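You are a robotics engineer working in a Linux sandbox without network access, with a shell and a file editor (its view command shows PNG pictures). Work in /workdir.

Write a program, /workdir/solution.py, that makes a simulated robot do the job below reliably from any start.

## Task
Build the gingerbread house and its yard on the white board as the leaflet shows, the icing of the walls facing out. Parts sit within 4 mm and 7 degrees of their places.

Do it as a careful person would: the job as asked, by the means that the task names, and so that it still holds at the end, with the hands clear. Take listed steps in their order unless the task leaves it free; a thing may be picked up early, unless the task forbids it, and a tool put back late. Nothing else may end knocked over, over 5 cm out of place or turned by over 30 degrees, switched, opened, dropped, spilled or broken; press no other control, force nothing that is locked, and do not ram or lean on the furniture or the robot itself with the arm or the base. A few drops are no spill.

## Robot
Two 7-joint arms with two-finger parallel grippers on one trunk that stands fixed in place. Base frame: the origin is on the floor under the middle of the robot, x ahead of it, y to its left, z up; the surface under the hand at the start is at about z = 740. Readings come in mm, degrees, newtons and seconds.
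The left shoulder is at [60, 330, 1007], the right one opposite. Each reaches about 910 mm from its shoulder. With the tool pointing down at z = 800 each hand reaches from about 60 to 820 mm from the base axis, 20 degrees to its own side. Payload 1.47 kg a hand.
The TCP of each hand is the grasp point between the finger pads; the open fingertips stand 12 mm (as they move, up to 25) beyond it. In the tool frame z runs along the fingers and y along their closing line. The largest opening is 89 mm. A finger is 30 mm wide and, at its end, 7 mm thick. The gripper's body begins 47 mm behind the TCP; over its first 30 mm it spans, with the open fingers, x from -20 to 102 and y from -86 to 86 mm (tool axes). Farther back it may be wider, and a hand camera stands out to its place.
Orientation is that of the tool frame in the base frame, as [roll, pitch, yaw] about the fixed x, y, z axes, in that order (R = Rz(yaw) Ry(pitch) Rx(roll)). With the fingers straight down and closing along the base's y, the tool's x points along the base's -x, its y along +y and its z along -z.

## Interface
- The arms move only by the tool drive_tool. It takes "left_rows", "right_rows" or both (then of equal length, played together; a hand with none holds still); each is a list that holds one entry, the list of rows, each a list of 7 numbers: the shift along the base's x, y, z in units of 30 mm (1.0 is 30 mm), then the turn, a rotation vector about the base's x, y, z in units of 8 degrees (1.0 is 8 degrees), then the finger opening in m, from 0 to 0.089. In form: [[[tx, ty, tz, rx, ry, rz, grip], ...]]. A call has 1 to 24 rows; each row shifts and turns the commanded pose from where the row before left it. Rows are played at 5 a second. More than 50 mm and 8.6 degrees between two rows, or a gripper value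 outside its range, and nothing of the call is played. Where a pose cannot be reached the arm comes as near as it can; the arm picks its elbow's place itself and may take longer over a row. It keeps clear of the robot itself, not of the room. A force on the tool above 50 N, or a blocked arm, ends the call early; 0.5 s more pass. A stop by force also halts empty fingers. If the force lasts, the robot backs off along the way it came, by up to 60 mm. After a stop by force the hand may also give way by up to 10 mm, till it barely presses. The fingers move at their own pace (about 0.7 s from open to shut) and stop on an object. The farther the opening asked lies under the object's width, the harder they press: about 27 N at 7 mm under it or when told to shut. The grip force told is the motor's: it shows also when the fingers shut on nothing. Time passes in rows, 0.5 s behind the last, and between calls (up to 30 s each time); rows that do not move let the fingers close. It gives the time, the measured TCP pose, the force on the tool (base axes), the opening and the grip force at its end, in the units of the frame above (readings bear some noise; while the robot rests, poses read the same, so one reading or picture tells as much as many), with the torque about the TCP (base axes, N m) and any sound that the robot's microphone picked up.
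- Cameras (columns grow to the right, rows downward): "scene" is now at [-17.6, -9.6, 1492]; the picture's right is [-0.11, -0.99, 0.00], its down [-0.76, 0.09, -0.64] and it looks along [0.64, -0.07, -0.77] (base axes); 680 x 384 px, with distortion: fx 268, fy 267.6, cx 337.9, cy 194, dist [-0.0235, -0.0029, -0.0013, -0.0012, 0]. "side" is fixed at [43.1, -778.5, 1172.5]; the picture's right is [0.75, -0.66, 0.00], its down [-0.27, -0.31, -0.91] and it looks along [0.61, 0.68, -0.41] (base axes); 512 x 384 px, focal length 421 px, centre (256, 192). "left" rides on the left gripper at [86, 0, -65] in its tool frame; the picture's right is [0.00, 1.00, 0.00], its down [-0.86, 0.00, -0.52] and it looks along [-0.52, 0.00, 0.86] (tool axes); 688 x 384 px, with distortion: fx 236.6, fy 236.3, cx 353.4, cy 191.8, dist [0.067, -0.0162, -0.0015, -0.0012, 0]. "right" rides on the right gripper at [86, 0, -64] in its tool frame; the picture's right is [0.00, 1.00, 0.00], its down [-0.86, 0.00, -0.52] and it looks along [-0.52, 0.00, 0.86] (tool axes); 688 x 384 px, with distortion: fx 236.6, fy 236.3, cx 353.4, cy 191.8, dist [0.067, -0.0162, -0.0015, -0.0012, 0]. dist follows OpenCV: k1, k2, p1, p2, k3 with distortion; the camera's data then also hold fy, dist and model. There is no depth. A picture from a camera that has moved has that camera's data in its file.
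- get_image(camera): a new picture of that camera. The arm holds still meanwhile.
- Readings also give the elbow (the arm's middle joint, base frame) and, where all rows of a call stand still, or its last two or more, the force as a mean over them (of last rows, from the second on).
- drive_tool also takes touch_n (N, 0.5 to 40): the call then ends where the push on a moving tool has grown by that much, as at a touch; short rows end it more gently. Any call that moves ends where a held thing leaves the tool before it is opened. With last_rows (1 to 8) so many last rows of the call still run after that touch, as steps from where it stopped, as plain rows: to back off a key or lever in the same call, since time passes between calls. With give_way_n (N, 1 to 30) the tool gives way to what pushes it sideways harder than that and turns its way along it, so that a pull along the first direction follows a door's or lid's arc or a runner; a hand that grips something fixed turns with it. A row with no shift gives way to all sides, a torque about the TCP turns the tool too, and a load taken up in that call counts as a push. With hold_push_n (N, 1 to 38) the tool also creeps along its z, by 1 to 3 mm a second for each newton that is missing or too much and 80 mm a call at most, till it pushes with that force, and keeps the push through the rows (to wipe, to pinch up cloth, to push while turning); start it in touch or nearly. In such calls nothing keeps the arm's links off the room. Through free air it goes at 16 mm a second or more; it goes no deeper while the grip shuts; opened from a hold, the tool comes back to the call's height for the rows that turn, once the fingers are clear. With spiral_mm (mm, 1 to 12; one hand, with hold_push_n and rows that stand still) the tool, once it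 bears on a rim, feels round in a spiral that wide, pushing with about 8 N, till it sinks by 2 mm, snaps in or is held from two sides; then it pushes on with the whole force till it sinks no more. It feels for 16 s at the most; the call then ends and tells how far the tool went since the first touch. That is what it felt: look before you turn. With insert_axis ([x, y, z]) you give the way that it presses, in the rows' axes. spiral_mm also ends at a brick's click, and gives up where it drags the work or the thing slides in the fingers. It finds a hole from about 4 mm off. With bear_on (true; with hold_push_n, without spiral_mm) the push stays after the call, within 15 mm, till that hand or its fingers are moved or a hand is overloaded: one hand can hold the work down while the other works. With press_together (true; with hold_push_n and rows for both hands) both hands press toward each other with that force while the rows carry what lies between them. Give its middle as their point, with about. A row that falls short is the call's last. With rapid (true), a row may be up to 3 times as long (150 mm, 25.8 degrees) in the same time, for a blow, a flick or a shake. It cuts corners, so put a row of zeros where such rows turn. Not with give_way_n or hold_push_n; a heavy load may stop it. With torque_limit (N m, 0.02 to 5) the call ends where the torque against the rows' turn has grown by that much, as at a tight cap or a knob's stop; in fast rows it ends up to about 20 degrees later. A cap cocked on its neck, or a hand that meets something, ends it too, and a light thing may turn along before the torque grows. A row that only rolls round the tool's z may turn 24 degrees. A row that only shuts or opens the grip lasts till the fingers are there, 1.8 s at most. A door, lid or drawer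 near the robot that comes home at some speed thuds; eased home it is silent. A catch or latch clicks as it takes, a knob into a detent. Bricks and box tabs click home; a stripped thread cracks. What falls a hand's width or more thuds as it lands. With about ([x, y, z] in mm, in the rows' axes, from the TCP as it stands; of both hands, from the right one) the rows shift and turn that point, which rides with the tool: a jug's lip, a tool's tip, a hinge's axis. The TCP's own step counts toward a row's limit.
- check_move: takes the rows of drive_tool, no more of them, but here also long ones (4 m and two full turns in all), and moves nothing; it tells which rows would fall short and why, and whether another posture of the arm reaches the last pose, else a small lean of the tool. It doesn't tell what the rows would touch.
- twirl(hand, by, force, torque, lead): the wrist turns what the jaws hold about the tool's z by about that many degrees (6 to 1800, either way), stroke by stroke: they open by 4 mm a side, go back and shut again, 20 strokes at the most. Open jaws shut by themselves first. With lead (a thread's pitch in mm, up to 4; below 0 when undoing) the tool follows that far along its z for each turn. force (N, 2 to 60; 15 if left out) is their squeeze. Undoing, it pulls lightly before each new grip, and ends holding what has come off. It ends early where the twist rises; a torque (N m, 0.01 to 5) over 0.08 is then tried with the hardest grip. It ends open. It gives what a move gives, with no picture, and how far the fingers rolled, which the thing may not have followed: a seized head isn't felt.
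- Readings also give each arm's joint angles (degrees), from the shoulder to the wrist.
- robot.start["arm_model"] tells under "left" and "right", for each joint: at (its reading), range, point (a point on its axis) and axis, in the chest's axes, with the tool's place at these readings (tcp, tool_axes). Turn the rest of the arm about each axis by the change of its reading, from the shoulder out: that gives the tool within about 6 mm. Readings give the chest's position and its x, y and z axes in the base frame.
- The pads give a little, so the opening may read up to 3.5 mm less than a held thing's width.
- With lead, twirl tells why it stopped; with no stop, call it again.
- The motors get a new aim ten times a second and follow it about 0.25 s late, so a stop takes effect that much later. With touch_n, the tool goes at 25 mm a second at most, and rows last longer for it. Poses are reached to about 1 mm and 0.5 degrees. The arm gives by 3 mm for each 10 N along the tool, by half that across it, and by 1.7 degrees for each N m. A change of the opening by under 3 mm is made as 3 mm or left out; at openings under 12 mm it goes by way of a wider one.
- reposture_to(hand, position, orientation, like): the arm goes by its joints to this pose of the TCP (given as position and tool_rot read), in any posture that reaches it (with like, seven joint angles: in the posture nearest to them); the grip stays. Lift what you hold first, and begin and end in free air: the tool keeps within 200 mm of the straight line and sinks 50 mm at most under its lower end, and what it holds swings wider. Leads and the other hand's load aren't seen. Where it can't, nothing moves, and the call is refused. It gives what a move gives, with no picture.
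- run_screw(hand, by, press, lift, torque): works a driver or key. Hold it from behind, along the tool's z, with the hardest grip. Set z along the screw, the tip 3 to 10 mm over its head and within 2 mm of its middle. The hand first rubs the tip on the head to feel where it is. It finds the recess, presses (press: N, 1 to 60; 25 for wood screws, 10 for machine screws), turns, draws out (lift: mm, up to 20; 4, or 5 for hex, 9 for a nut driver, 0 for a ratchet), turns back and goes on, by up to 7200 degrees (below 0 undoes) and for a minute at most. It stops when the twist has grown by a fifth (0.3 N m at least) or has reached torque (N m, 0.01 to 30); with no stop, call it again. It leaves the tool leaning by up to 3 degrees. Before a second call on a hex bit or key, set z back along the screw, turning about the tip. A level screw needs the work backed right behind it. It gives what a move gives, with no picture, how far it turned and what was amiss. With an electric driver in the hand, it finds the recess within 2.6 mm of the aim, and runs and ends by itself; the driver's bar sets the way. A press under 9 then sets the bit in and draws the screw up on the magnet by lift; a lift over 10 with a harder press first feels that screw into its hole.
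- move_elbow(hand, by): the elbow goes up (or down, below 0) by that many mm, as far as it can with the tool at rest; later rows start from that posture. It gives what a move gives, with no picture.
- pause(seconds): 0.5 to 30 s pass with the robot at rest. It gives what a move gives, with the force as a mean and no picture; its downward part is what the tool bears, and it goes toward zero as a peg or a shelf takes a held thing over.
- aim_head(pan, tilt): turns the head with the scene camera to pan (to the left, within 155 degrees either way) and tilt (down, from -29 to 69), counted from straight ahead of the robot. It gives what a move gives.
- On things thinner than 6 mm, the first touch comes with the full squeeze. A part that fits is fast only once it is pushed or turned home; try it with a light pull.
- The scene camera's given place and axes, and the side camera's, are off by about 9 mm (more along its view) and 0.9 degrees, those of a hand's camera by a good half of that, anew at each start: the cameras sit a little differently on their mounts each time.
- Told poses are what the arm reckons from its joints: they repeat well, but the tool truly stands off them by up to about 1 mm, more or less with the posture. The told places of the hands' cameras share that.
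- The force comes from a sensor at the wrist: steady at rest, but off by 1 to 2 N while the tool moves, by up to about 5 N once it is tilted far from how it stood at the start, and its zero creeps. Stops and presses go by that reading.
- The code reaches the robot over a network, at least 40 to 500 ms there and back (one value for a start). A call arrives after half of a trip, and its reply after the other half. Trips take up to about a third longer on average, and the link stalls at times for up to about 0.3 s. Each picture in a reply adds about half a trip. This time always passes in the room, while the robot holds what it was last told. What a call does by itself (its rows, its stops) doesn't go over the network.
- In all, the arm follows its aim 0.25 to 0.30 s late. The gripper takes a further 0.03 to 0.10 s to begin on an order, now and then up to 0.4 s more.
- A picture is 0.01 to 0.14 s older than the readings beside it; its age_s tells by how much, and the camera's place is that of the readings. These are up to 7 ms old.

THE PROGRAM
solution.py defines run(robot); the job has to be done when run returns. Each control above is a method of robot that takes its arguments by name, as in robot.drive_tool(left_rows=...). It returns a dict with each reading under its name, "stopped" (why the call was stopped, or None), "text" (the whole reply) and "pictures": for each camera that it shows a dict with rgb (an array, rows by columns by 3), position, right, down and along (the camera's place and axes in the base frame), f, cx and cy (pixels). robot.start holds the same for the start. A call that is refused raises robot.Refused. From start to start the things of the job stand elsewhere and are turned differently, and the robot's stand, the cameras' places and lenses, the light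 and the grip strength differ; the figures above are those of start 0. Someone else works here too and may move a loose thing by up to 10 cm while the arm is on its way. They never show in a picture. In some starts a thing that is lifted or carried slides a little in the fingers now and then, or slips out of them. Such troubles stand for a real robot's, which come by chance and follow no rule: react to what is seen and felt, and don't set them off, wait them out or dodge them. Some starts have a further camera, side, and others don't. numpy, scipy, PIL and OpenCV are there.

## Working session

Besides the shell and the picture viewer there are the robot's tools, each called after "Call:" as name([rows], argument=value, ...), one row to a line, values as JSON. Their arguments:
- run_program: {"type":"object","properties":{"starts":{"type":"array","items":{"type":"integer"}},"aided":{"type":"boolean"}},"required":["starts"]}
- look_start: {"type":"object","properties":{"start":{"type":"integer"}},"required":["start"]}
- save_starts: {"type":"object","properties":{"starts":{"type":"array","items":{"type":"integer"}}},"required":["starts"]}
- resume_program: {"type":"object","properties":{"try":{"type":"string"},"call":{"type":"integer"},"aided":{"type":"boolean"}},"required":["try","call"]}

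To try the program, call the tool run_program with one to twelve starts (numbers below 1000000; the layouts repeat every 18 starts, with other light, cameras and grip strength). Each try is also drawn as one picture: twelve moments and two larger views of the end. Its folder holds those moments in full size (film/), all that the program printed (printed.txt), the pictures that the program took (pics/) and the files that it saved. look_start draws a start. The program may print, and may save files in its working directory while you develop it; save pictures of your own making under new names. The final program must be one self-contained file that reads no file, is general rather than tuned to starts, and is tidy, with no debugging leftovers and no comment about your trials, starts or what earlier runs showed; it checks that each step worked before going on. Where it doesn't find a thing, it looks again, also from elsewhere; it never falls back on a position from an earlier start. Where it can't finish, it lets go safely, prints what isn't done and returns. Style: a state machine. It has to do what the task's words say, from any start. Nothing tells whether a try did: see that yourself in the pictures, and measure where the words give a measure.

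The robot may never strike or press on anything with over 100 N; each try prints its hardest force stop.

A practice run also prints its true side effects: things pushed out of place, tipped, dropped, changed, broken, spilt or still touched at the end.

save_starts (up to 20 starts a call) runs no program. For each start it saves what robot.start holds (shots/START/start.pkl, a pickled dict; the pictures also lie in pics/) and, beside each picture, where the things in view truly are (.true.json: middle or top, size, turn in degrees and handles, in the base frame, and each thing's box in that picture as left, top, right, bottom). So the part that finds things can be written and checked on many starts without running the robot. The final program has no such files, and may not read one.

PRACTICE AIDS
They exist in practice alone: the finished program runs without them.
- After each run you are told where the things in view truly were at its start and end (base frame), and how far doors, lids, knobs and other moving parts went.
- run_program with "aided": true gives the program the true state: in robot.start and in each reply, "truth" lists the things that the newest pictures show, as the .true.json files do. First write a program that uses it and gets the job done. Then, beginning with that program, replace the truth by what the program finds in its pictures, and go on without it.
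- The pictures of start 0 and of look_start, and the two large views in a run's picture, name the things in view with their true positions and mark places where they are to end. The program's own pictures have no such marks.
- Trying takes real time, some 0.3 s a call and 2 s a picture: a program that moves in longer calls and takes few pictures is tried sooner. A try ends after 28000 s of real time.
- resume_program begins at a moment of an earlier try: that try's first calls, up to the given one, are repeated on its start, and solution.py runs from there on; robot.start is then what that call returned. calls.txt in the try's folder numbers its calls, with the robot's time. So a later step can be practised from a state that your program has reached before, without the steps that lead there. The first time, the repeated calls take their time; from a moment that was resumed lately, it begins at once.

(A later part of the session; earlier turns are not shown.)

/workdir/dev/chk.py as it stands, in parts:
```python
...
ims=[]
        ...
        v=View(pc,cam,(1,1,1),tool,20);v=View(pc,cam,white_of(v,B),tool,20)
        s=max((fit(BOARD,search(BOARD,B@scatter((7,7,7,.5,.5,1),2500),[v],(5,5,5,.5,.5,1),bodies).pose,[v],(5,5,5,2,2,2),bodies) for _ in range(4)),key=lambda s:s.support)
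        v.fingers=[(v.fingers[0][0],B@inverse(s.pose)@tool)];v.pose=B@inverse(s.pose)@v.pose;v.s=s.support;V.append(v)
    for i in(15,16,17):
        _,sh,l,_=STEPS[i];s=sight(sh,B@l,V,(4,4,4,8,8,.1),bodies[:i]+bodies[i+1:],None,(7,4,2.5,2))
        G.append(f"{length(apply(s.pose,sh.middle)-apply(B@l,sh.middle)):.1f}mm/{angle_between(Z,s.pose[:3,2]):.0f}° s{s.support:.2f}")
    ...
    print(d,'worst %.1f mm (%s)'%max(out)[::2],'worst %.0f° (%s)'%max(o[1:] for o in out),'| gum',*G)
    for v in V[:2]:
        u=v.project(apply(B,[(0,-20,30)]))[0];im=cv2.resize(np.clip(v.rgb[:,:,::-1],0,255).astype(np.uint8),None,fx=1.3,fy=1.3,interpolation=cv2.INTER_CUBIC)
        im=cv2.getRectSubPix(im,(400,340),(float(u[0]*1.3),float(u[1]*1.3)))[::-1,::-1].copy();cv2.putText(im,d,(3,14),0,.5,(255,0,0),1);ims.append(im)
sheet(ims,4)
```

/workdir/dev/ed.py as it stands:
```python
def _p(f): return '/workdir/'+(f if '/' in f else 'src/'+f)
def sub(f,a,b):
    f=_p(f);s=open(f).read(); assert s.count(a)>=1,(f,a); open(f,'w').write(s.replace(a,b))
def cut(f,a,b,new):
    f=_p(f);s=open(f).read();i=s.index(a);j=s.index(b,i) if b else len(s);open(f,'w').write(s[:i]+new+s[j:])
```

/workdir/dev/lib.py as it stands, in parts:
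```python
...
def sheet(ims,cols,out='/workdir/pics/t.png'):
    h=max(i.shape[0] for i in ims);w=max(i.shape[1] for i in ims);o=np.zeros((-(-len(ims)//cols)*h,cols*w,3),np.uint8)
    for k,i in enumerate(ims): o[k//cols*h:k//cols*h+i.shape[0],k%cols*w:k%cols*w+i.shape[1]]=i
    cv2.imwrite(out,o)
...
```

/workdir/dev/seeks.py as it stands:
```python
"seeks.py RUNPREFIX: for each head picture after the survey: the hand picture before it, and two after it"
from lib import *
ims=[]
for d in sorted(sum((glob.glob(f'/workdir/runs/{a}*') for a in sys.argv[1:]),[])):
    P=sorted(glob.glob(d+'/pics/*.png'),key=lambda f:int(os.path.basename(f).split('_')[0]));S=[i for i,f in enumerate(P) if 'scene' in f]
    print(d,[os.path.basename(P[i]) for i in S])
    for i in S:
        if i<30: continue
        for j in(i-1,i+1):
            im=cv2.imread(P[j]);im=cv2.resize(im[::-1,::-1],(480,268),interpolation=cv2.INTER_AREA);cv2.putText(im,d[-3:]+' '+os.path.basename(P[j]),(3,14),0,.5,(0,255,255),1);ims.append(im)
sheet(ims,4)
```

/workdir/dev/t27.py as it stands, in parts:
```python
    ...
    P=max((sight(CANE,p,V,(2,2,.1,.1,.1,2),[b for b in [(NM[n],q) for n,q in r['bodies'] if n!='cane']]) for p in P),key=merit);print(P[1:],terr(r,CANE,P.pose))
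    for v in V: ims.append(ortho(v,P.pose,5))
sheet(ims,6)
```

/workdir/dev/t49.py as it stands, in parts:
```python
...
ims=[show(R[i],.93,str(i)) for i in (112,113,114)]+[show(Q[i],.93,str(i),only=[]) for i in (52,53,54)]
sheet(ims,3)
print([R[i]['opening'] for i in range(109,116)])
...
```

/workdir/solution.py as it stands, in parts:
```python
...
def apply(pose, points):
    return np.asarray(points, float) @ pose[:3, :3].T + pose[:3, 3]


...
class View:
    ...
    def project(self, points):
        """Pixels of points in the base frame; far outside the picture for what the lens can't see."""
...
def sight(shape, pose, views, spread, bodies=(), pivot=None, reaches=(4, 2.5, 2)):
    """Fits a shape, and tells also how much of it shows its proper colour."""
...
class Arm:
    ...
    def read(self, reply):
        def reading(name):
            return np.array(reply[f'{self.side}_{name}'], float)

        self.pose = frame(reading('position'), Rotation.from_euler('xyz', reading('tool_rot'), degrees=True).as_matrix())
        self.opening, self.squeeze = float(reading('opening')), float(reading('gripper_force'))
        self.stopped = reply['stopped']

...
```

View /workdir/pics/t.png

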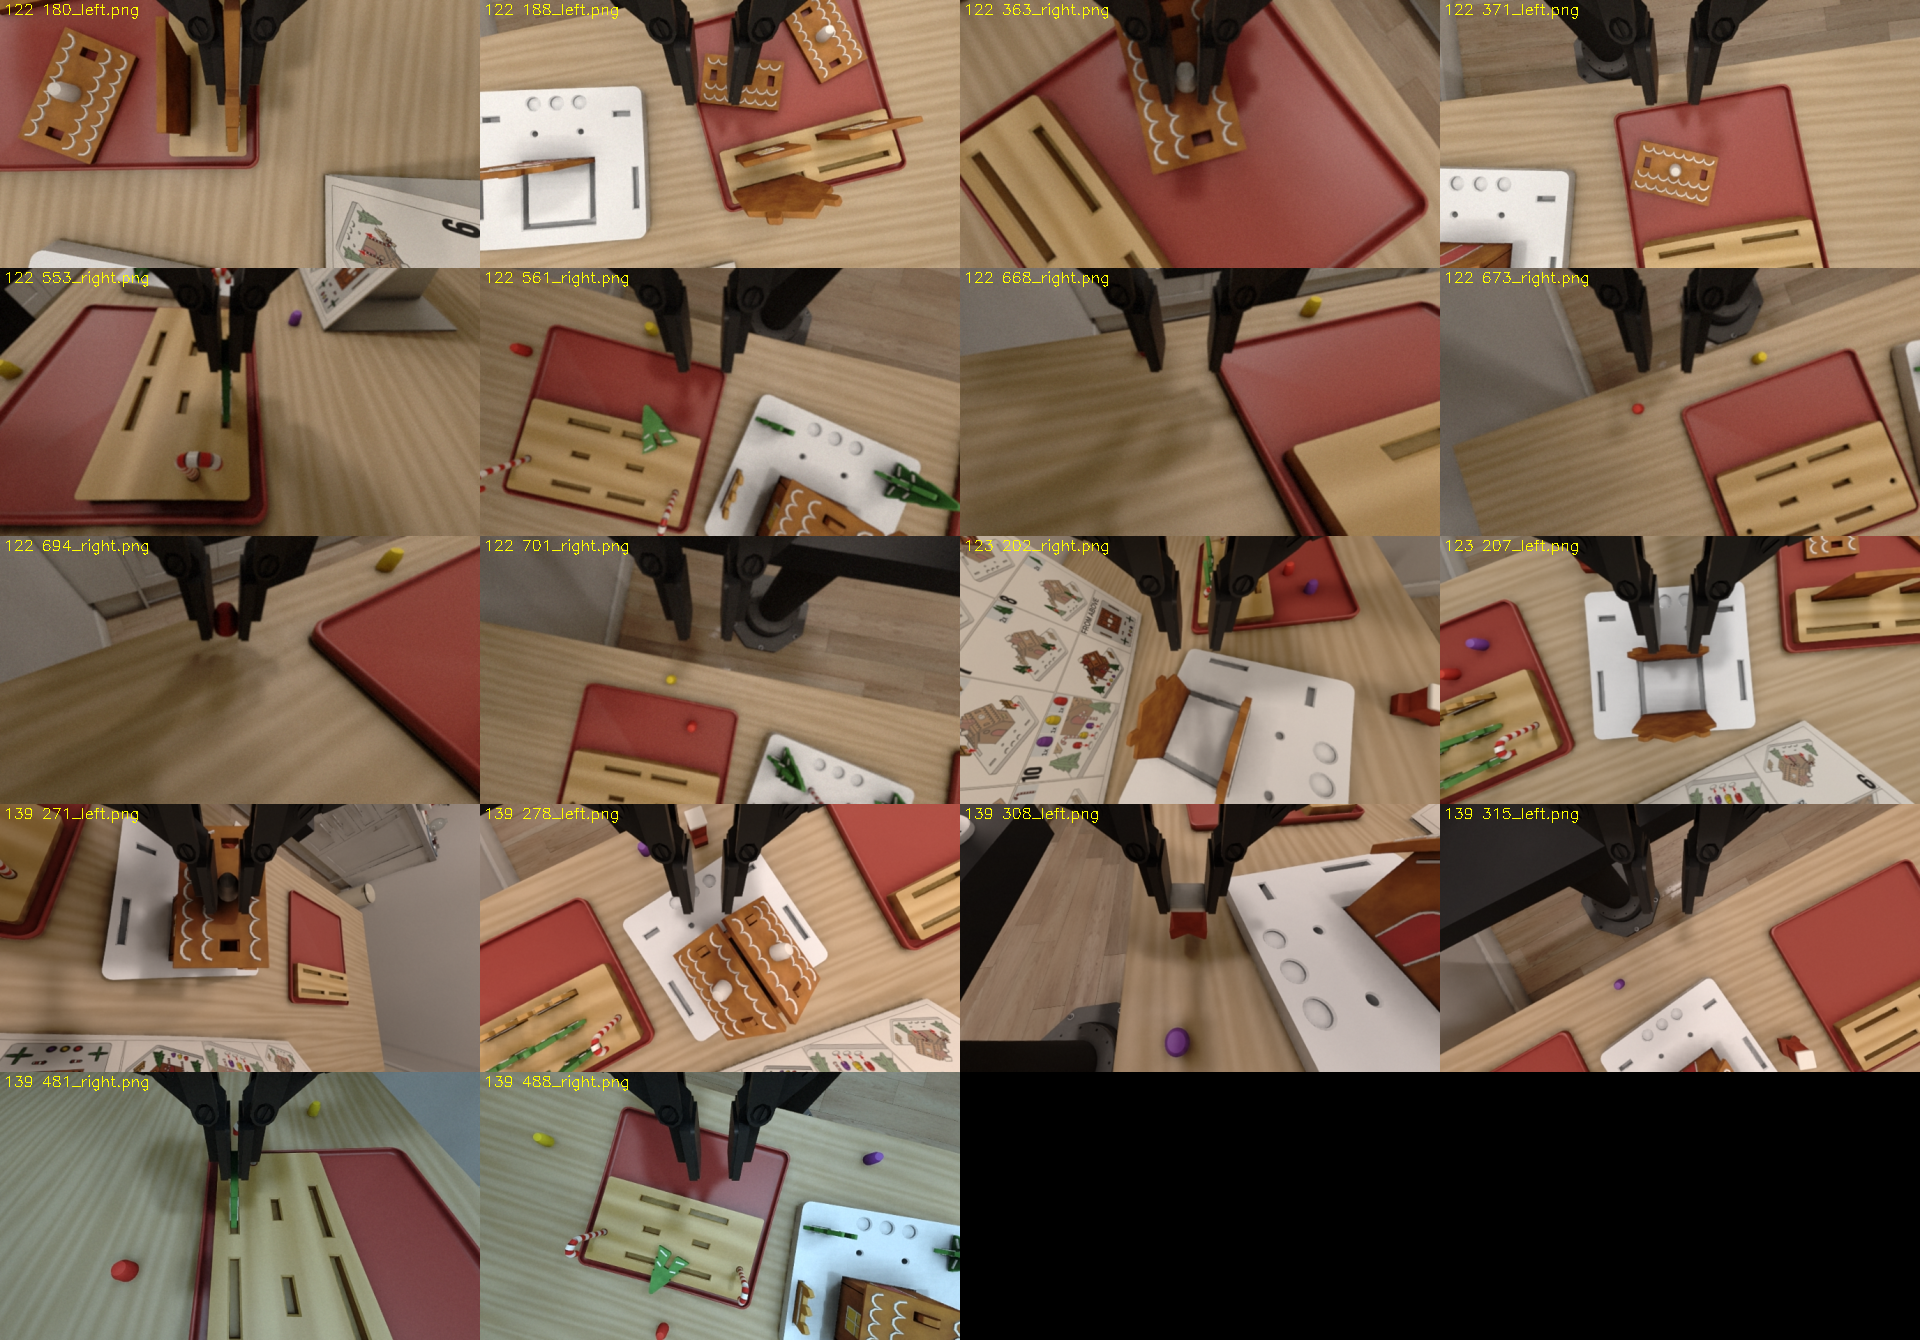

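Call:
run_program(starts=[143,145,148,150,152,153])

```text
start 143: the program ran to its end; ended at 1409 s after 659 calls; force stops 0; side effects: none; picture: runs/031_start143/film.png
truly, at the start (base frame, mm): snow board middle [547.0, -128.0, 749.0], turned -100.0 degrees; window gable middle [684.0, 263.0, 802.0], turned -94.0 degrees; door gable middle [675.0, 139.0, 802.0], turned -94.0 degrees; gingerbread wall middle [636.0, 266.0, 783.0], turned -94.0 degrees; gingerbread roof middle [508.0, 270.0, 758.0], turned 72.0 degrees; tree lower half middle [565.0, -395.0, 781.0], turned -90.0 degrees; tree upper half middle [610.0, -395.0, 783.0], turned -90.0 degrees; biscuit fence middle [520.0, -395.0, 769.0], turned -90.0 degrees; candy cane middle [596.0, -327.0, 782.0], turned 0.0 degrees; gingerbread wall middle [627.0, 142.0, 783.0], turned -94.0 degrees; gingerbread roof middle [479.0, 136.0, 758.0], turned 98.0 degrees; tree lower half middle [565.0, -475.0, 781.0], turned -90.0 degrees; tree upper half middle [610.0, -475.0, 783.0], turned -90.0 degrees; biscuit fence middle [520.0, -475.0, 769.0], turned -90.0 degrees; candy cane middle [596.0, -543.0, 782.0], turned 0.0 degrees; biscuit chimney middle [383.0, -518.0, 766.0], turned 0.0 degrees
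truly, at the end (base frame, mm): snow board middle [547.0, -128.0, 749.0], turned -100.0 degrees; window gable middle [631.0, -142.0, 800.0], turned 80.0 degrees; door gable middle [542.0, -126.0, 800.0], turned -100.0 degrees; gingerbread wall middle [595.0, -89.0, 781.0], turned 169.0 degrees; gingerbread roof middle [595.0, -94.0, 842.0], turned 80.0 degrees; tree lower half middle [492.0, -24.0, 779.0], turned 80.0 degrees; tree upper half middle [492.0, -24.0, 793.0], turned -10.0 degrees; biscuit fence middle [604.0, -27.0, 768.0], turned -10.0 degrees; candy cane middle [507.0, -76.0, 782.0], turned 79.0 degrees; gingerbread wall middle [578.0, -181.0, 781.0], turned -10.0 degrees; gingerbread roof middle [578.0, -174.0, 842.0], turned -100.0 degrees; tree lower half middle [460.0, -205.0, 779.0], turned 80.0 degrees; tree upper half middle [459.0, -205.0, 793.0], turned -10.0 degrees; biscuit fence middle [566.0, -241.0, 768.0], turned -10.0 degrees; candy cane middle [491.0, -162.0, 782.0], turned -100.0 degrees; biscuit chimney middle [586.0, -134.0, 875.0], turned 80.0 degrees
The house and its yard are built.

start 145: the program ran to its end; ended at 1270 s after 647 calls; force stops 0; side effects: none; picture: runs/031_start145/film.png
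truly, at the start (base frame, mm): snow board middle [606.0, -99.0, 749.0], turned -91.0 degrees; window gable middle [685.0, 371.0, 802.0], turned -92.0 degrees; door gable middle [680.0, 247.0, 802.0], turned -92.0 degrees; gingerbread wall middle [637.0, 373.0, 783.0], turned -92.0 degrees; gingerbread roof middle [542.0, 405.0, 758.0], turned 93.0 degrees; tree lower half middle [615.0, -345.0, 781.0], turned -90.0 degrees; tree upper half middle [660.0, -345.0, 783.0], turned -90.0 degrees; biscuit fence middle [570.0, -345.0, 769.0], turned -90.0 degrees; candy cane middle [646.0, -277.0, 782.0], turned 0.0 degrees; gingerbread wall middle [632.0, 249.0, 783.0], turned -92.0 degrees; gingerbread roof middle [500.0, 273.0, 758.0], turned -138.0 degrees; tree lower half middle [615.0, -425.0, 781.0], turned -90.0 degrees; tree upper half middle [660.0, -425.0, 783.0], turned -90.0 degrees; biscuit fence middle [570.0, -425.0, 769.0], turned -90.0 degrees; candy cane middle [646.0, -493.0, 782.0], turned 0.0 degrees; biscuit chimney middle [417.0, -18.0, 762.0], turned -1.0 degrees
truly, at the end (base frame, mm): snow board middle [606.0, -99.0, 749.0], turned -91.0 degrees; window gable middle [692.0, -99.0, 800.0], turned 89.0 degrees; door gable middle [602.0, -98.0, 800.0], turned -91.0 degrees; gingerbread wall middle [649.0, -53.0, 781.0], turned 180.0 degrees; gingerbread roof middle [647.0, -58.0, 842.0], turned 89.0 degrees; tree lower half middle [535.0, -5.0, 779.0], turned 89.0 degrees; tree upper half middle [535.0, -6.0, 793.0], turned -1.0 degrees; biscuit fence middle [648.0, 10.0, 768.0], turned -1.0 degrees; candy cane middle [560.0, -54.0, 782.0], turned 89.0 degrees; gingerbread wall middle [645.0, -146.0, 781.0], turned 0.0 degrees; gingerbread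 roof middle [647.0, -140.0, 842.0], turned -91.0 degrees; tree lower half middle [533.0, -190.0, 779.0], turned 89.0 degrees; tree upper half middle [534.0, -190.0, 793.0], turned -1.0 degrees; biscuit fence middle [645.0, -208.0, 768.0], turned -1.0 degrees; candy cane middle [558.0, -142.0, 782.0], turned -88.0 degrees; biscuit chimney middle [646.0, -99.0, 875.0], turned -91.0 degrees
The house and its yard are built.

start 148: the program ran to its end; ended at 1234 s after 581 calls; force stops 0; side effects: none; picture: runs/031_start148/film.png
truly, at the start (base frame, mm): snow board middle [629.0, 17.0, 749.0], turned -95.0 degrees; window gable middle [726.0, 495.0, 802.0], turned -89.0 degrees; door gable middle [729.0, 371.0, 802.0], turned -89.0 degrees; gingerbread wall middle [678.0, 494.0, 783.0], turned -89.0 degrees; gingerbread roof middle [552.0, 491.0, 758.0], turned -89.0 degrees; tree lower half middle [665.0, -245.0, 781.0], turned -90.0 degrees; tree upper half middle [710.0, -245.0, 783.0], turned -90.0 degrees; biscuit fence middle [620.0, -245.0, 769.0], turned -90.0 degrees; candy cane middle [696.0, -177.0, 782.0], turned 0.0 degrees; gingerbread wall middle [681.0, 370.0, 783.0], turned -89.0 degrees; gingerbread roof middle [555.0, 367.0, 758.0], turned -89.0 degrees; tree lower half middle [665.0, -325.0, 781.0], turned -90.0 degrees; tree upper half middle [710.0, -325.0, 783.0], turned -90.0 degrees; biscuit fence middle [620.0, -325.0, 769.0], turned -90.0 degrees; candy cane middle [696.0, -393.0, 782.0], turned 0.0 degrees; biscuit chimney middle [458.0, -9.0, 762.0], turned 36.0 degrees
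truly, at the end (base frame, mm): snow board middle [629.0, 17.0, 749.0], turned -95.0 degrees; window gable middle [714.0, 11.0, 800.0], turned 85.0 degrees; door gable middle [625.0, 18.0, 800.0], turned -95.0 degrees; gingerbread wall middle [673.0, 60.0, 781.0], turned 175.0 degrees; gingerbread roof middle [672.0, 55.0, 842.0], turned 85.0 degrees; tree lower half middle [565.0, 115.0, 779.0], turned -95.0 degrees; tree upper half middle [566.0, 115.0, 793.0], turned 175.0 degrees; biscuit fence middle [678.0, 123.0, 768.0], turned 175.0 degrees; candy cane middle [585.0, 65.0, 782.0], turned 85.0 degrees; gingerbread wall middle [666.0, -33.0, 781.0], turned -4.0 degrees; gingerbread roof middle [666.0, -26.0, 842.0], turned -95.0 degrees; tree lower half middle [550.0, -68.0, 779.0], turned -95.0 degrees; tree upper half middle [549.0, -69.0, 793.0], turned 175.0 degrees; biscuit fence middle [661.0, -95.0, 768.0], turned 175.0 degrees; candy cane middle [578.0, -23.0, 782.0], turned -94.0 degrees; biscuit chimney middle [670.0, 14.0, 875.0], turned 85.0 degrees
The house and its yard are built.

start 150: the program ran to its end; ended at 1193 s after 543 calls; force stops 0; side effects: none; picture: runs/031_start150/film.png
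truly, at the start (base frame, mm): snow board middle [567.0, 31.0, 749.0], turned -100.0 degrees; window gable middle [624.0, 424.0, 802.0], turned -91.0 degrees; door gable middle [622.0, 300.0, 802.0], turned -91.0 degrees; gingerbread wall middle [576.0, 424.0, 783.0], turned -91.0 degrees; gingerbread roof middle [762.0, 499.0, 753.0], turned 50.0 degrees; tree lower half middle [565.0, -245.0, 781.0], turned -90.0 degrees; tree upper half middle [610.0, -245.0, 783.0], turned -90.0 degrees; biscuit fence middle [520.0, -245.0, 769.0], turned -90.0 degrees; candy cane middle [596.0, -177.0, 782.0], turned 0.0 degrees; gingerbread wall middle [574.0, 300.0, 783.0], turned -91.0 degrees; gingerbread roof middle [448.0, 301.0, 758.0], turned -91.0 degrees; tree lower half middle [565.0, -325.0, 781.0], turned -90.0 degrees; tree upper half middle [610.0, -325.0, 783.0], turned -90.0 degrees; biscuit fence middle [520.0, -325.0, 769.0], turned -90.0 degrees; candy cane middle [596.0, -393.0, 782.0], turned 0.0 degrees; biscuit chimney middle [435.0, -236.0, 767.0], turned -42.0 degrees
truly, at the end (base frame, mm): snow board middle [567.0, 31.0, 749.0], turned -100.0 degrees; window gable middle [652.0, 17.0, 800.0], turned 80.0 degrees; door gable middle [563.0, 32.0, 800.0], turned -100.0 degrees; gingerbread wall middle [614.0, 70.0, 781.0], turned 170.0 degrees; gingerbread roof middle [614.0, 65.0, 842.0], turned 80.0 degrees; tree lower half middle [511.0, 134.0, 779.0], turned -100.0 degrees; tree upper half middle [512.0, 134.0, 793.0], turned 170.0 degrees; biscuit fence middle [625.0, 132.0, 768.0], turned -10.0 degrees; candy cane middle [527.0, 82.0, 782.0], turned 80.0 degrees; gingerbread wall middle [598.0, -22.0, 781.0], turned -10.0 degrees; gingerbread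 roof middle [600.0, -16.0, 842.0], turned -100.0 degrees; tree lower half middle [480.0, -47.0, 779.0], turned -100.0 degrees; tree upper half middle [481.0, -47.0, 793.0], turned 170.0 degrees; biscuit fence middle [587.0, -83.0, 768.0], turned 170.0 degrees; candy cane middle [512.0, -4.0, 782.0], turned -100.0 degrees; biscuit chimney middle [606.0, 25.0, 875.0], turned -100.0 degrees
The house and its yard are built.

start 152: the program ran to its end; ended at 1138 s after 562 calls; force stops 0; side effects: none; picture: runs/031_start152/film.png
truly, at the start (base frame, mm): snow board middle [568.0, -29.0, 749.0], turned -92.0 degrees; window gable middle [641.0, 340.0, 802.0], turned -100.0 degrees; door gable middle [619.0, 218.0, 802.0], turned -100.0 degrees; gingerbread wall middle [594.0, 349.0, 783.0], turned -100.0 degrees; gingerbread roof middle [470.0, 371.0, 758.0], turned -100.0 degrees; tree lower half middle [565.0, -295.0, 781.0], turned -90.0 degrees; tree upper half middle [610.0, -295.0, 783.0], turned -90.0 degrees; biscuit fence middle [520.0, -295.0, 769.0], turned -90.0 degrees; candy cane middle [596.0, -227.0, 782.0], turned 0.0 degrees; gingerbread wall middle [572.0, 227.0, 783.0], turned -100.0 degrees; gingerbread roof middle [460.0, 253.0, 758.0], turned 161.0 degrees; tree lower half middle [565.0, -375.0, 781.0], turned -90.0 degrees; tree upper half middle [610.0, -375.0, 783.0], turned -90.0 degrees; biscuit fence middle [520.0, -375.0, 769.0], turned -90.0 degrees; candy cane middle [596.0, -443.0, 782.0], turned 0.0 degrees; biscuit chimney middle [483.0, -544.0, 762.0], turned 109.0 degrees
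truly, at the end (base frame, mm): snow board middle [568.0, -29.0, 749.0], turned -92.0 degrees; window gable middle [653.0, -32.0, 800.0], turned 88.0 degrees; door gable middle [563.0, -28.0, 800.0], turned -92.0 degrees; gingerbread wall middle [609.0, 16.0, 781.0], turned 178.0 degrees; gingerbread roof middle [609.0, 11.0, 842.0], turned 88.0 degrees; tree lower half middle [499.0, 66.0, 779.0], turned -93.0 degrees; tree upper half middle [500.0, 66.0, 793.0], turned 177.0 degrees; biscuit fence middle [612.0, 79.0, 768.0], turned 178.0 degrees; candy cane middle [521.0, 17.0, 782.0], turned 87.0 degrees; gingerbread wall middle [606.0, -78.0, 781.0], turned -2.0 degrees; gingerbread roof middle [605.0, -71.0, 842.0], turned -92.0 degrees; tree lower half middle [492.0, -118.0, 779.0], turned 88.0 degrees; tree upper half middle [492.0, -119.0, 793.0], turned -2.0 degrees; biscuit fence middle [603.0, -139.0, 768.0], turned -2.0 degrees; candy cane middle [518.0, -71.0, 782.0], turned -92.0 degrees; biscuit chimney middle [609.0, -30.0, 875.0], turned 88.0 degrees
The house and its yard are built.

start 153: the program ran to its end; ended at 960 s after 533 calls; force stops 0; side effects: none; picture: runs/031_start153/film.png
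truly, at the start (base frame, mm): snow board middle [522.0, -93.0, 749.0], turned -92.0 degrees; window gable middle [598.0, 273.0, 802.0], turned -93.0 degrees; door gable middle [592.0, 149.0, 802.0], turned -93.0 degrees; gingerbread wall middle [550.0, 276.0, 783.0], turned -93.0 degrees; gingerbread roof middle [425.0, 283.0, 758.0], turned -93.0 degrees; tree lower half middle [515.0, -345.0, 781.0], turned -90.0 degrees; tree upper half middle [560.0, -345.0, 783.0], turned -90.0 degrees; biscuit fence middle [470.0, -345.0, 769.0], turned -90.0 degrees; candy cane middle [546.0, -277.0, 782.0], turned 0.0 degrees; gingerbread wall middle [544.0, 152.0, 783.0], turned -93.0 degrees; gingerbread roof middle [455.0, 126.0, 758.0], turned -90.0 degrees; tree lower half middle [515.0, -425.0, 781.0], turned -90.0 degrees; tree upper half middle [560.0, -425.0, 783.0], turned -90.0 degrees; biscuit fence middle [470.0, -425.0, 769.0], turned -90.0 degrees; candy cane middle [546.0, -493.0, 782.0], turned 0.0 degrees; biscuit chimney middle [393.0, -570.0, 762.0], turned 43.0 degrees
truly, at the end (base frame, mm): snow board middle [522.0, -93.0, 749.0], turned -92.0 degrees; window gable middle [608.0, -95.0, 800.0], turned 88.0 degrees; door gable middle [518.0, -92.0, 800.0], turned -92.0 degrees; gingerbread wall middle [563.0, -47.0, 781.0], turned 178.0 degrees; gingerbread roof middle [564.0, -52.0, 842.0], turned 88.0 degrees; tree lower half middle [453.0, 1.0, 779.0], turned 88.0 degrees; tree upper half middle [453.0, 2.0, 793.0], turned -2.0 degrees; biscuit fence middle [566.0, 15.0, 768.0], turned -2.0 degrees; candy cane middle [475.0, -47.0, 782.0], turned 88.0 degrees; gingerbread wall middle [560.0, -141.0, 781.0], turned -2.0 degrees; gingerbread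 roof middle [561.0, -134.0, 842.0], turned -92.0 degrees; tree lower half middle [447.0, -183.0, 779.0], turned 88.0 degrees; tree upper half middle [447.0, -182.0, 793.0], turned -2.0 degrees; biscuit fence middle [558.0, -203.0, 768.0], turned -2.0 degrees; candy cane middle [473.0, -135.0, 782.0], turned -92.0 degrees; biscuit chimney middle [563.0, -93.0, 875.0], turned 88.0 degrees
The house and its yard are built.
```

```bash
cd /workdir; cmp solution.py final_v1.py && cmp solution.py runs/031_start153/solution.py && echo same; cd dev; cat >> ends.txt <<'E'
031_start143 547 -128 -100 | 631 -142 800 80  542 -126 800 -100  595 -89 781 169  595 -94 842 80  492 -24 779 80  492 -24 793 -10  604 -27 768 -10  507 -76 782 79  578 -181 781 -10  578 -174 842 -100  460 -205 779 80  459 -205 793 -10  566 -241 768 -10  491 -162 782 -100  586 -134 875 80
031_start145 606 -99 -91 | 692 -99 800 89  602 -98 800 -91  649 -53 781 180  647 -58 842 89  535 -5 779 89  535 -6 793 -1  648 10 768 -1  560 -54 782 89  645 -146 781 0  647 -140 842 -91  533 -190 779 89  534 -190 793 -1  645 -208 768 -1  558 -142 782 -88  646 -99 875 -91
031_start148 629 17 -95 | 714 11 800 85  625 18 800 -95  673 60 781 175  672 55 842 85  565 115 779 -95  566 115 793 175  678 123 768 175  585 65 782 85  666 -33 781 -4  666 -26 842 -95  550 -68 779 -95  549 -69 793 175  661 -95 768 175  578 -23 782 -94  670 14 875 85
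031_start150 567 31 -100 | 652 17 800 80  563 32 800 -100  614 70 781 170  614 65 842 80  511 134 779 -100  512 134 793 170  625 132 768 -10  527 82 782 80  598 -22 781 -10  600 -16 842 -100  480 -47 779 -100  481 -47 793 170  587 -83 768 170  512 -4 782 -100  606 25 875 -100
031_start152 568 -29 -92 | 653 -32 800 88  563 -28 800 -92  609 16 781 178  609 11 842 88  499 66 779 -93  500 66 793 177  612 79 768 178  521 17 782 87  606 -78 781 -2  605 -71 842 -92  492 -118 779 88  492 -119 793 -2  603 -139 768 -2  518 -71 782 -92  609 -30 875 88
031_start153 522 -93 -92 | 608 -95 800 88  518 -92 800 -92  563 -47 781 178  564 -52 842 88  453 1 779 88  453 2 793 -2  566 15 768 -2  475 -47 782 88  560 -141 781 -2  561 -134 842 -92  447 -183 779 88  447 -182 793 -2  558 -203 768 -2  473 -135 782 -92  563 -93 875 88
E
python chk.py 031; cp ../pics/t.png ../pics/ends031.png; python seeks.py 031; cp ../pics/t.png ../pics/seeks031.png
```

```text
same
031_start143 worst 3.2 mm (left roof) worst 1° (left wall) | gum 0.7mm/1° s0.80 0.6mm/3° s0.75 1.4mm/1° s0.78 board [0.89, 0.9, 0.93]
031_start145 worst 2.8 mm (left roof) worst 3° (right candy cane) | gum 1.0mm/5° s0.69 3.4mm/3° s0.65 0.9mm/2° s0.65 board [0.9, 0.89, 0.88]
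031_start148 worst 2.7 mm (left roof) worst 1° (right wall) | gum 2.6mm/3° s0.68 2.2mm/3° s0.65 2.6mm/1° s0.72 board [0.87, 0.92, 0.86]
031_start150 worst 2.7 mm (left roof) worst 0° (window gable) | gum 7.9mm/1° s0.60 8.2mm/2° s0.63 5.2mm/1° s0.70 board [0.82, 0.55, 0.83]
031_start152 worst 2.5 mm (left roof) worst 1° (left upper tree half) | gum 1.2mm/1° s0.78 2.0mm/1° s0.72 0.7mm/1° s0.79 board [0.81, 0.9, 0.9]
031_start153 worst 3.5 mm (left roof) worst 0° (left wall) | gum 1.6mm/2° s0.76 1.3mm/1° s0.72 0.8mm/0° s0.73 board [0.84, 0.91, 0.86]
/workdir/runs/031_start143 ['000_scene.png', '004_scene.png', '005_scene.png', '043_scene.png', '176_scene.png', '326_scene.png', '398_scene.png']
/workdir/runs/031_start145 ['000_scene.png', '004_scene.png', '005_scene.png', '043_scene.png', '407_scene.png', '592_scene.png', '642_scene.png']
/workdir/runs/031_start148 ['000_scene.png', '004_scene.png', '005_scene.png', '043_scene.png', '552_scene.png']
/workdir/runs/031_start150 ['000_scene.png', '004_scene.png', '005_scene.png', '043_scene.png', '375_scene.png']
/workdir/runs/031_start152 ['000_scene.png', '004_scene.png', '005_scene.png', '043_scene.png', '441_scene.png']
/workdir/runs/031_start153 ['000_scene.png', '004_scene.png', '005_scene.png', '043_scene.png']
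```

View /workdir/pics/ends031.png

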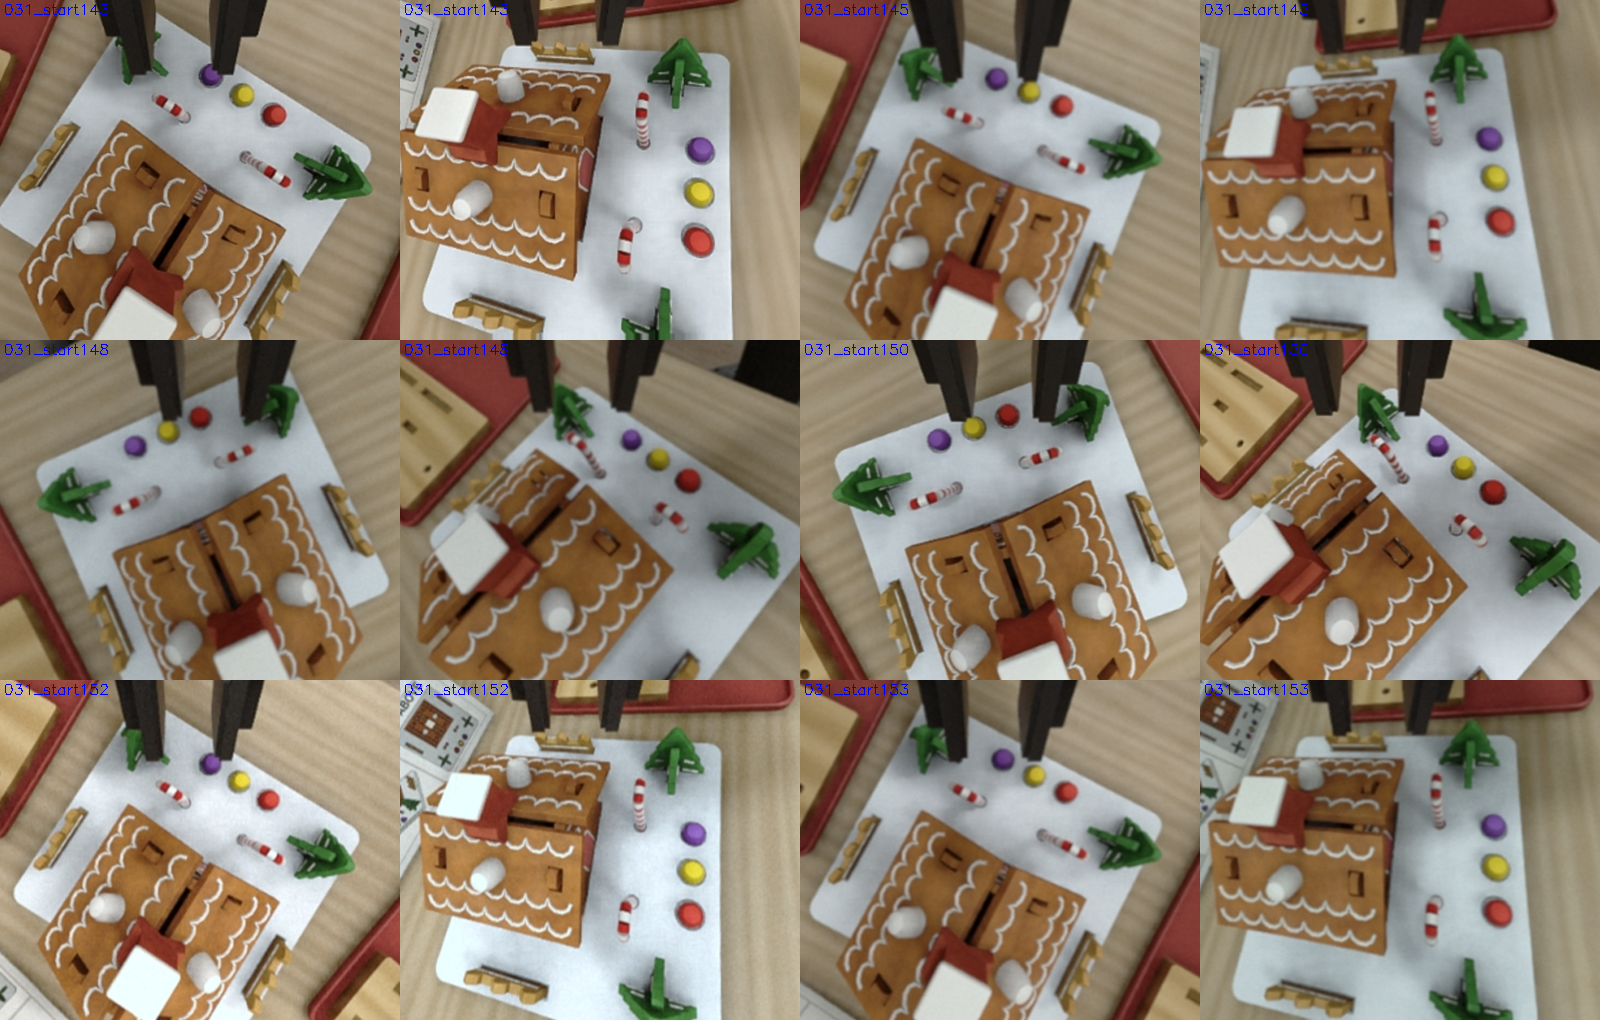

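View /workdir/pics/seeks031.png

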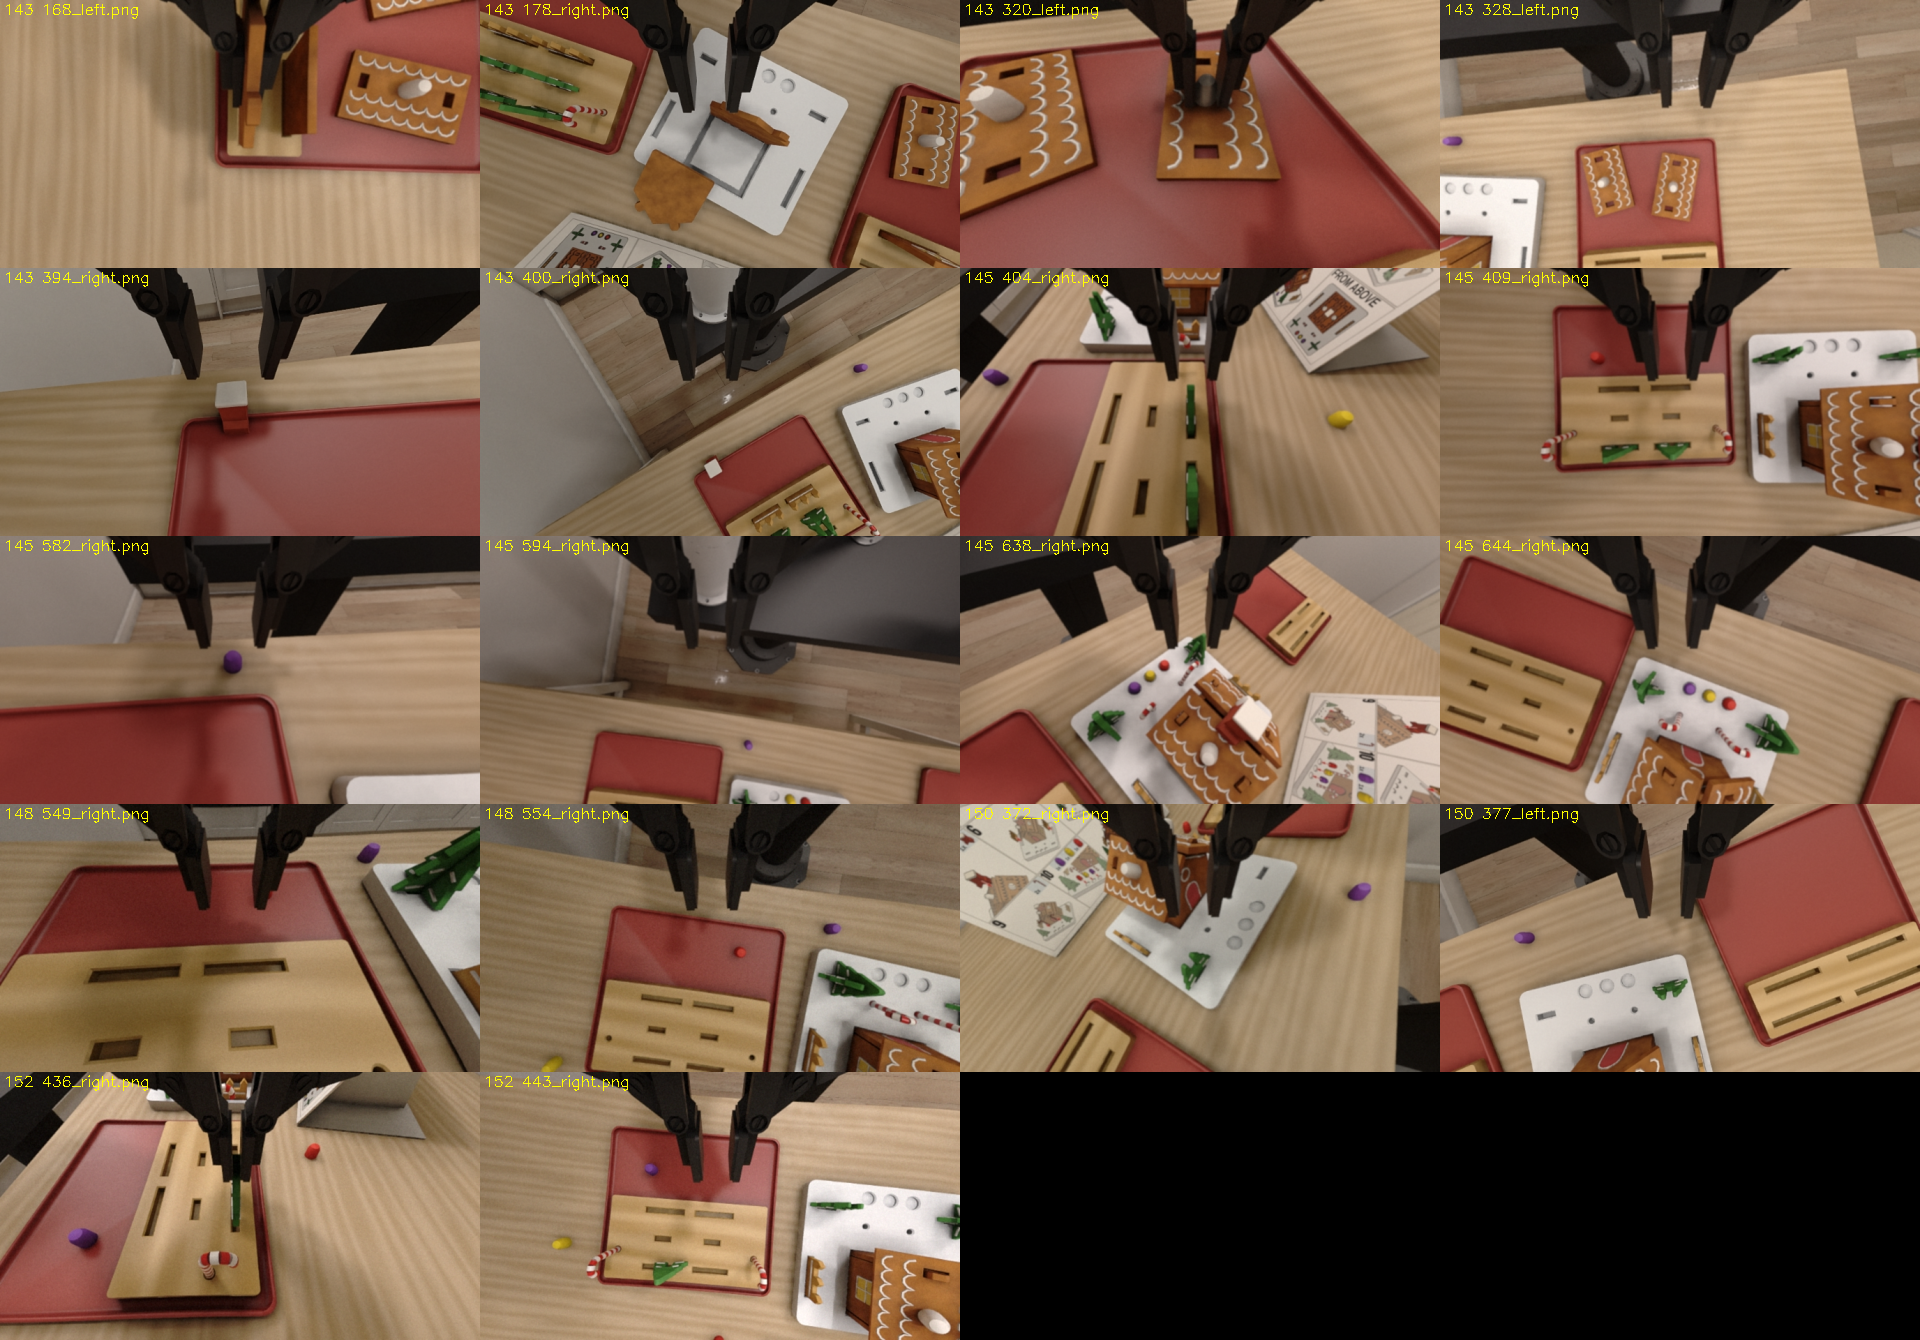

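```bash
cd /workdir/dev; python - <<'E'
from ed import *
sub('dev/chk.py',"for _ in range(4))","for _ in range(12))")
sub('dev/chk.py',"sight(sh,B@l,V,","sight(sh,B@l,[v for v in V if v.s>.75],")
cut('dev/chk.py',"    for v in V[:2]:","sheet(",'''    for v in V:
        u=v.project(apply(B,[(0,-92,5)]))[0];im=cv2.getRectSubPix(np.clip(v.rgb[:,:,::-1],0,255).astype(np.uint8),(120,110),(float(u[0]),float(u[1])))
        im=cv2.resize(im,None,fx=4,fy=4,interpolation=cv2.INTER_CUBIC)[::-1,::-1].copy();cv2.putText(im,d,(3,14),0,.5,(255,0,0),1);ims.append(im)
''')
sub('dev/chk.py',"sheet(ims,4)","sheet(ims,3)")
E
python chk.py 031_start145 031_start150; cd ..; grep -n "open(\|pickle\|truth\|import os\|print(" solution.py; cmp solution.py runs/030_start122/solution.py && echo "same file in all 12 tries"
```

```text
031_start145 worst 2.8 mm (left roof) worst 3° (right candy cane) | gum 0.9mm/4° s0.69 3.2mm/3° s0.65 0.8mm/2° s0.65 board [0.9, 0.89, 0.88]
031_start150 worst 2.7 mm (left roof) worst 0° (window gable) | gum 1.0mm/1° s0.71 1.2mm/1° s0.72 1.0mm/1° s0.79 board [0.82, 0.85, 0.83]
2287:            print(f'Broke off in {state.name}: {trouble!r}')
2290:    print('Not in place: ' + ', '.join(undone) if undone else 'The house and its yard are built.')
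same file in all 12 tries
```

View /workdir/pics/t.png

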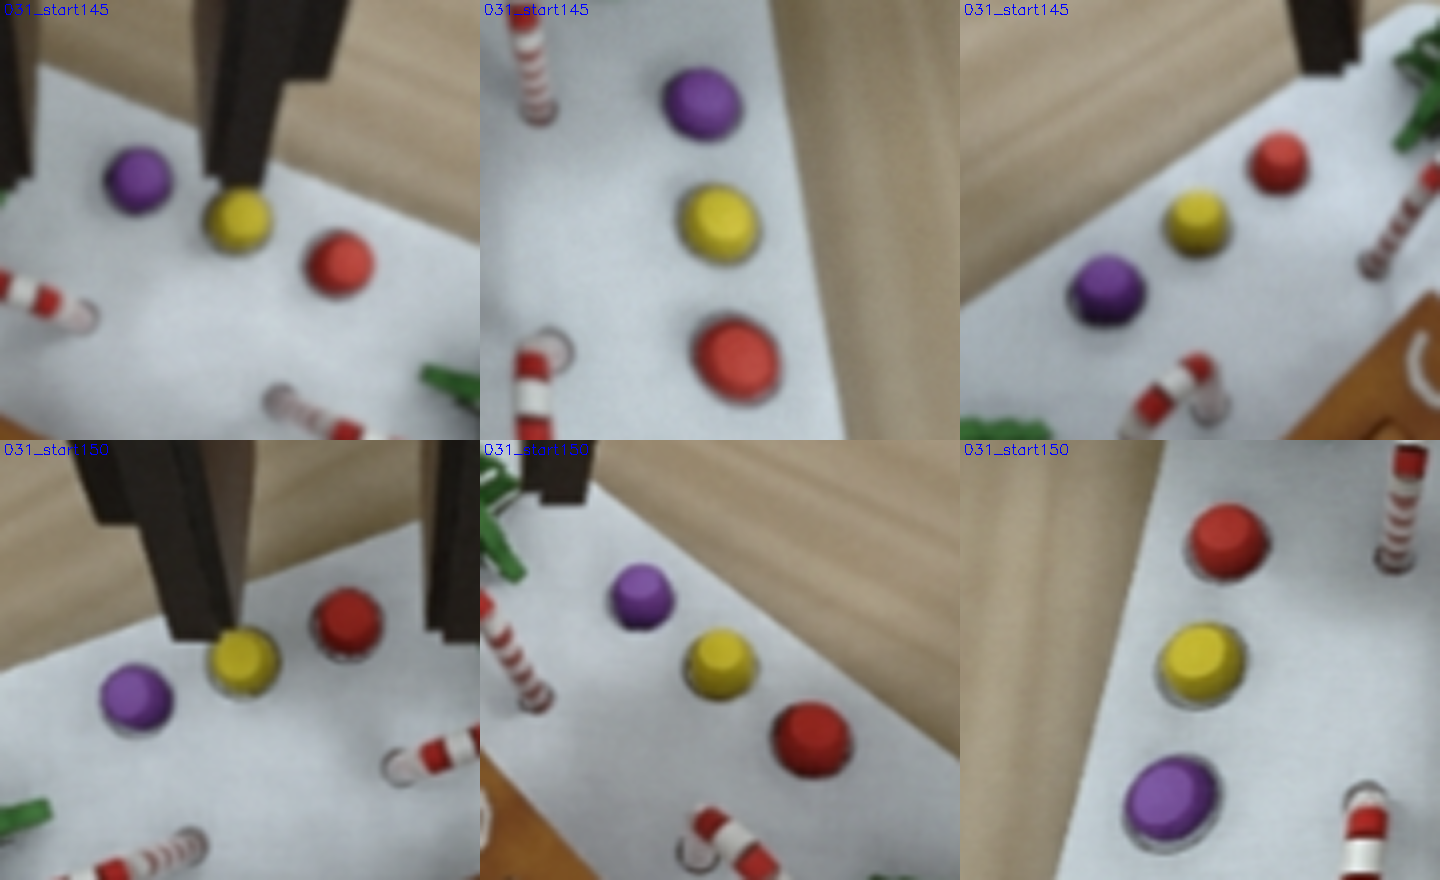

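```bash
cd /workdir && cmp solution.py final_v1.py && echo identical && python3 -c "import ast;ast.parse(open('solution.py').read());print('parses')" && wc -l solution.py && grep -nE "open\(|truth|pickle|imwrite|\.save\(" solution.py | head
```

```text
identical
parses
2290 solution.py
```

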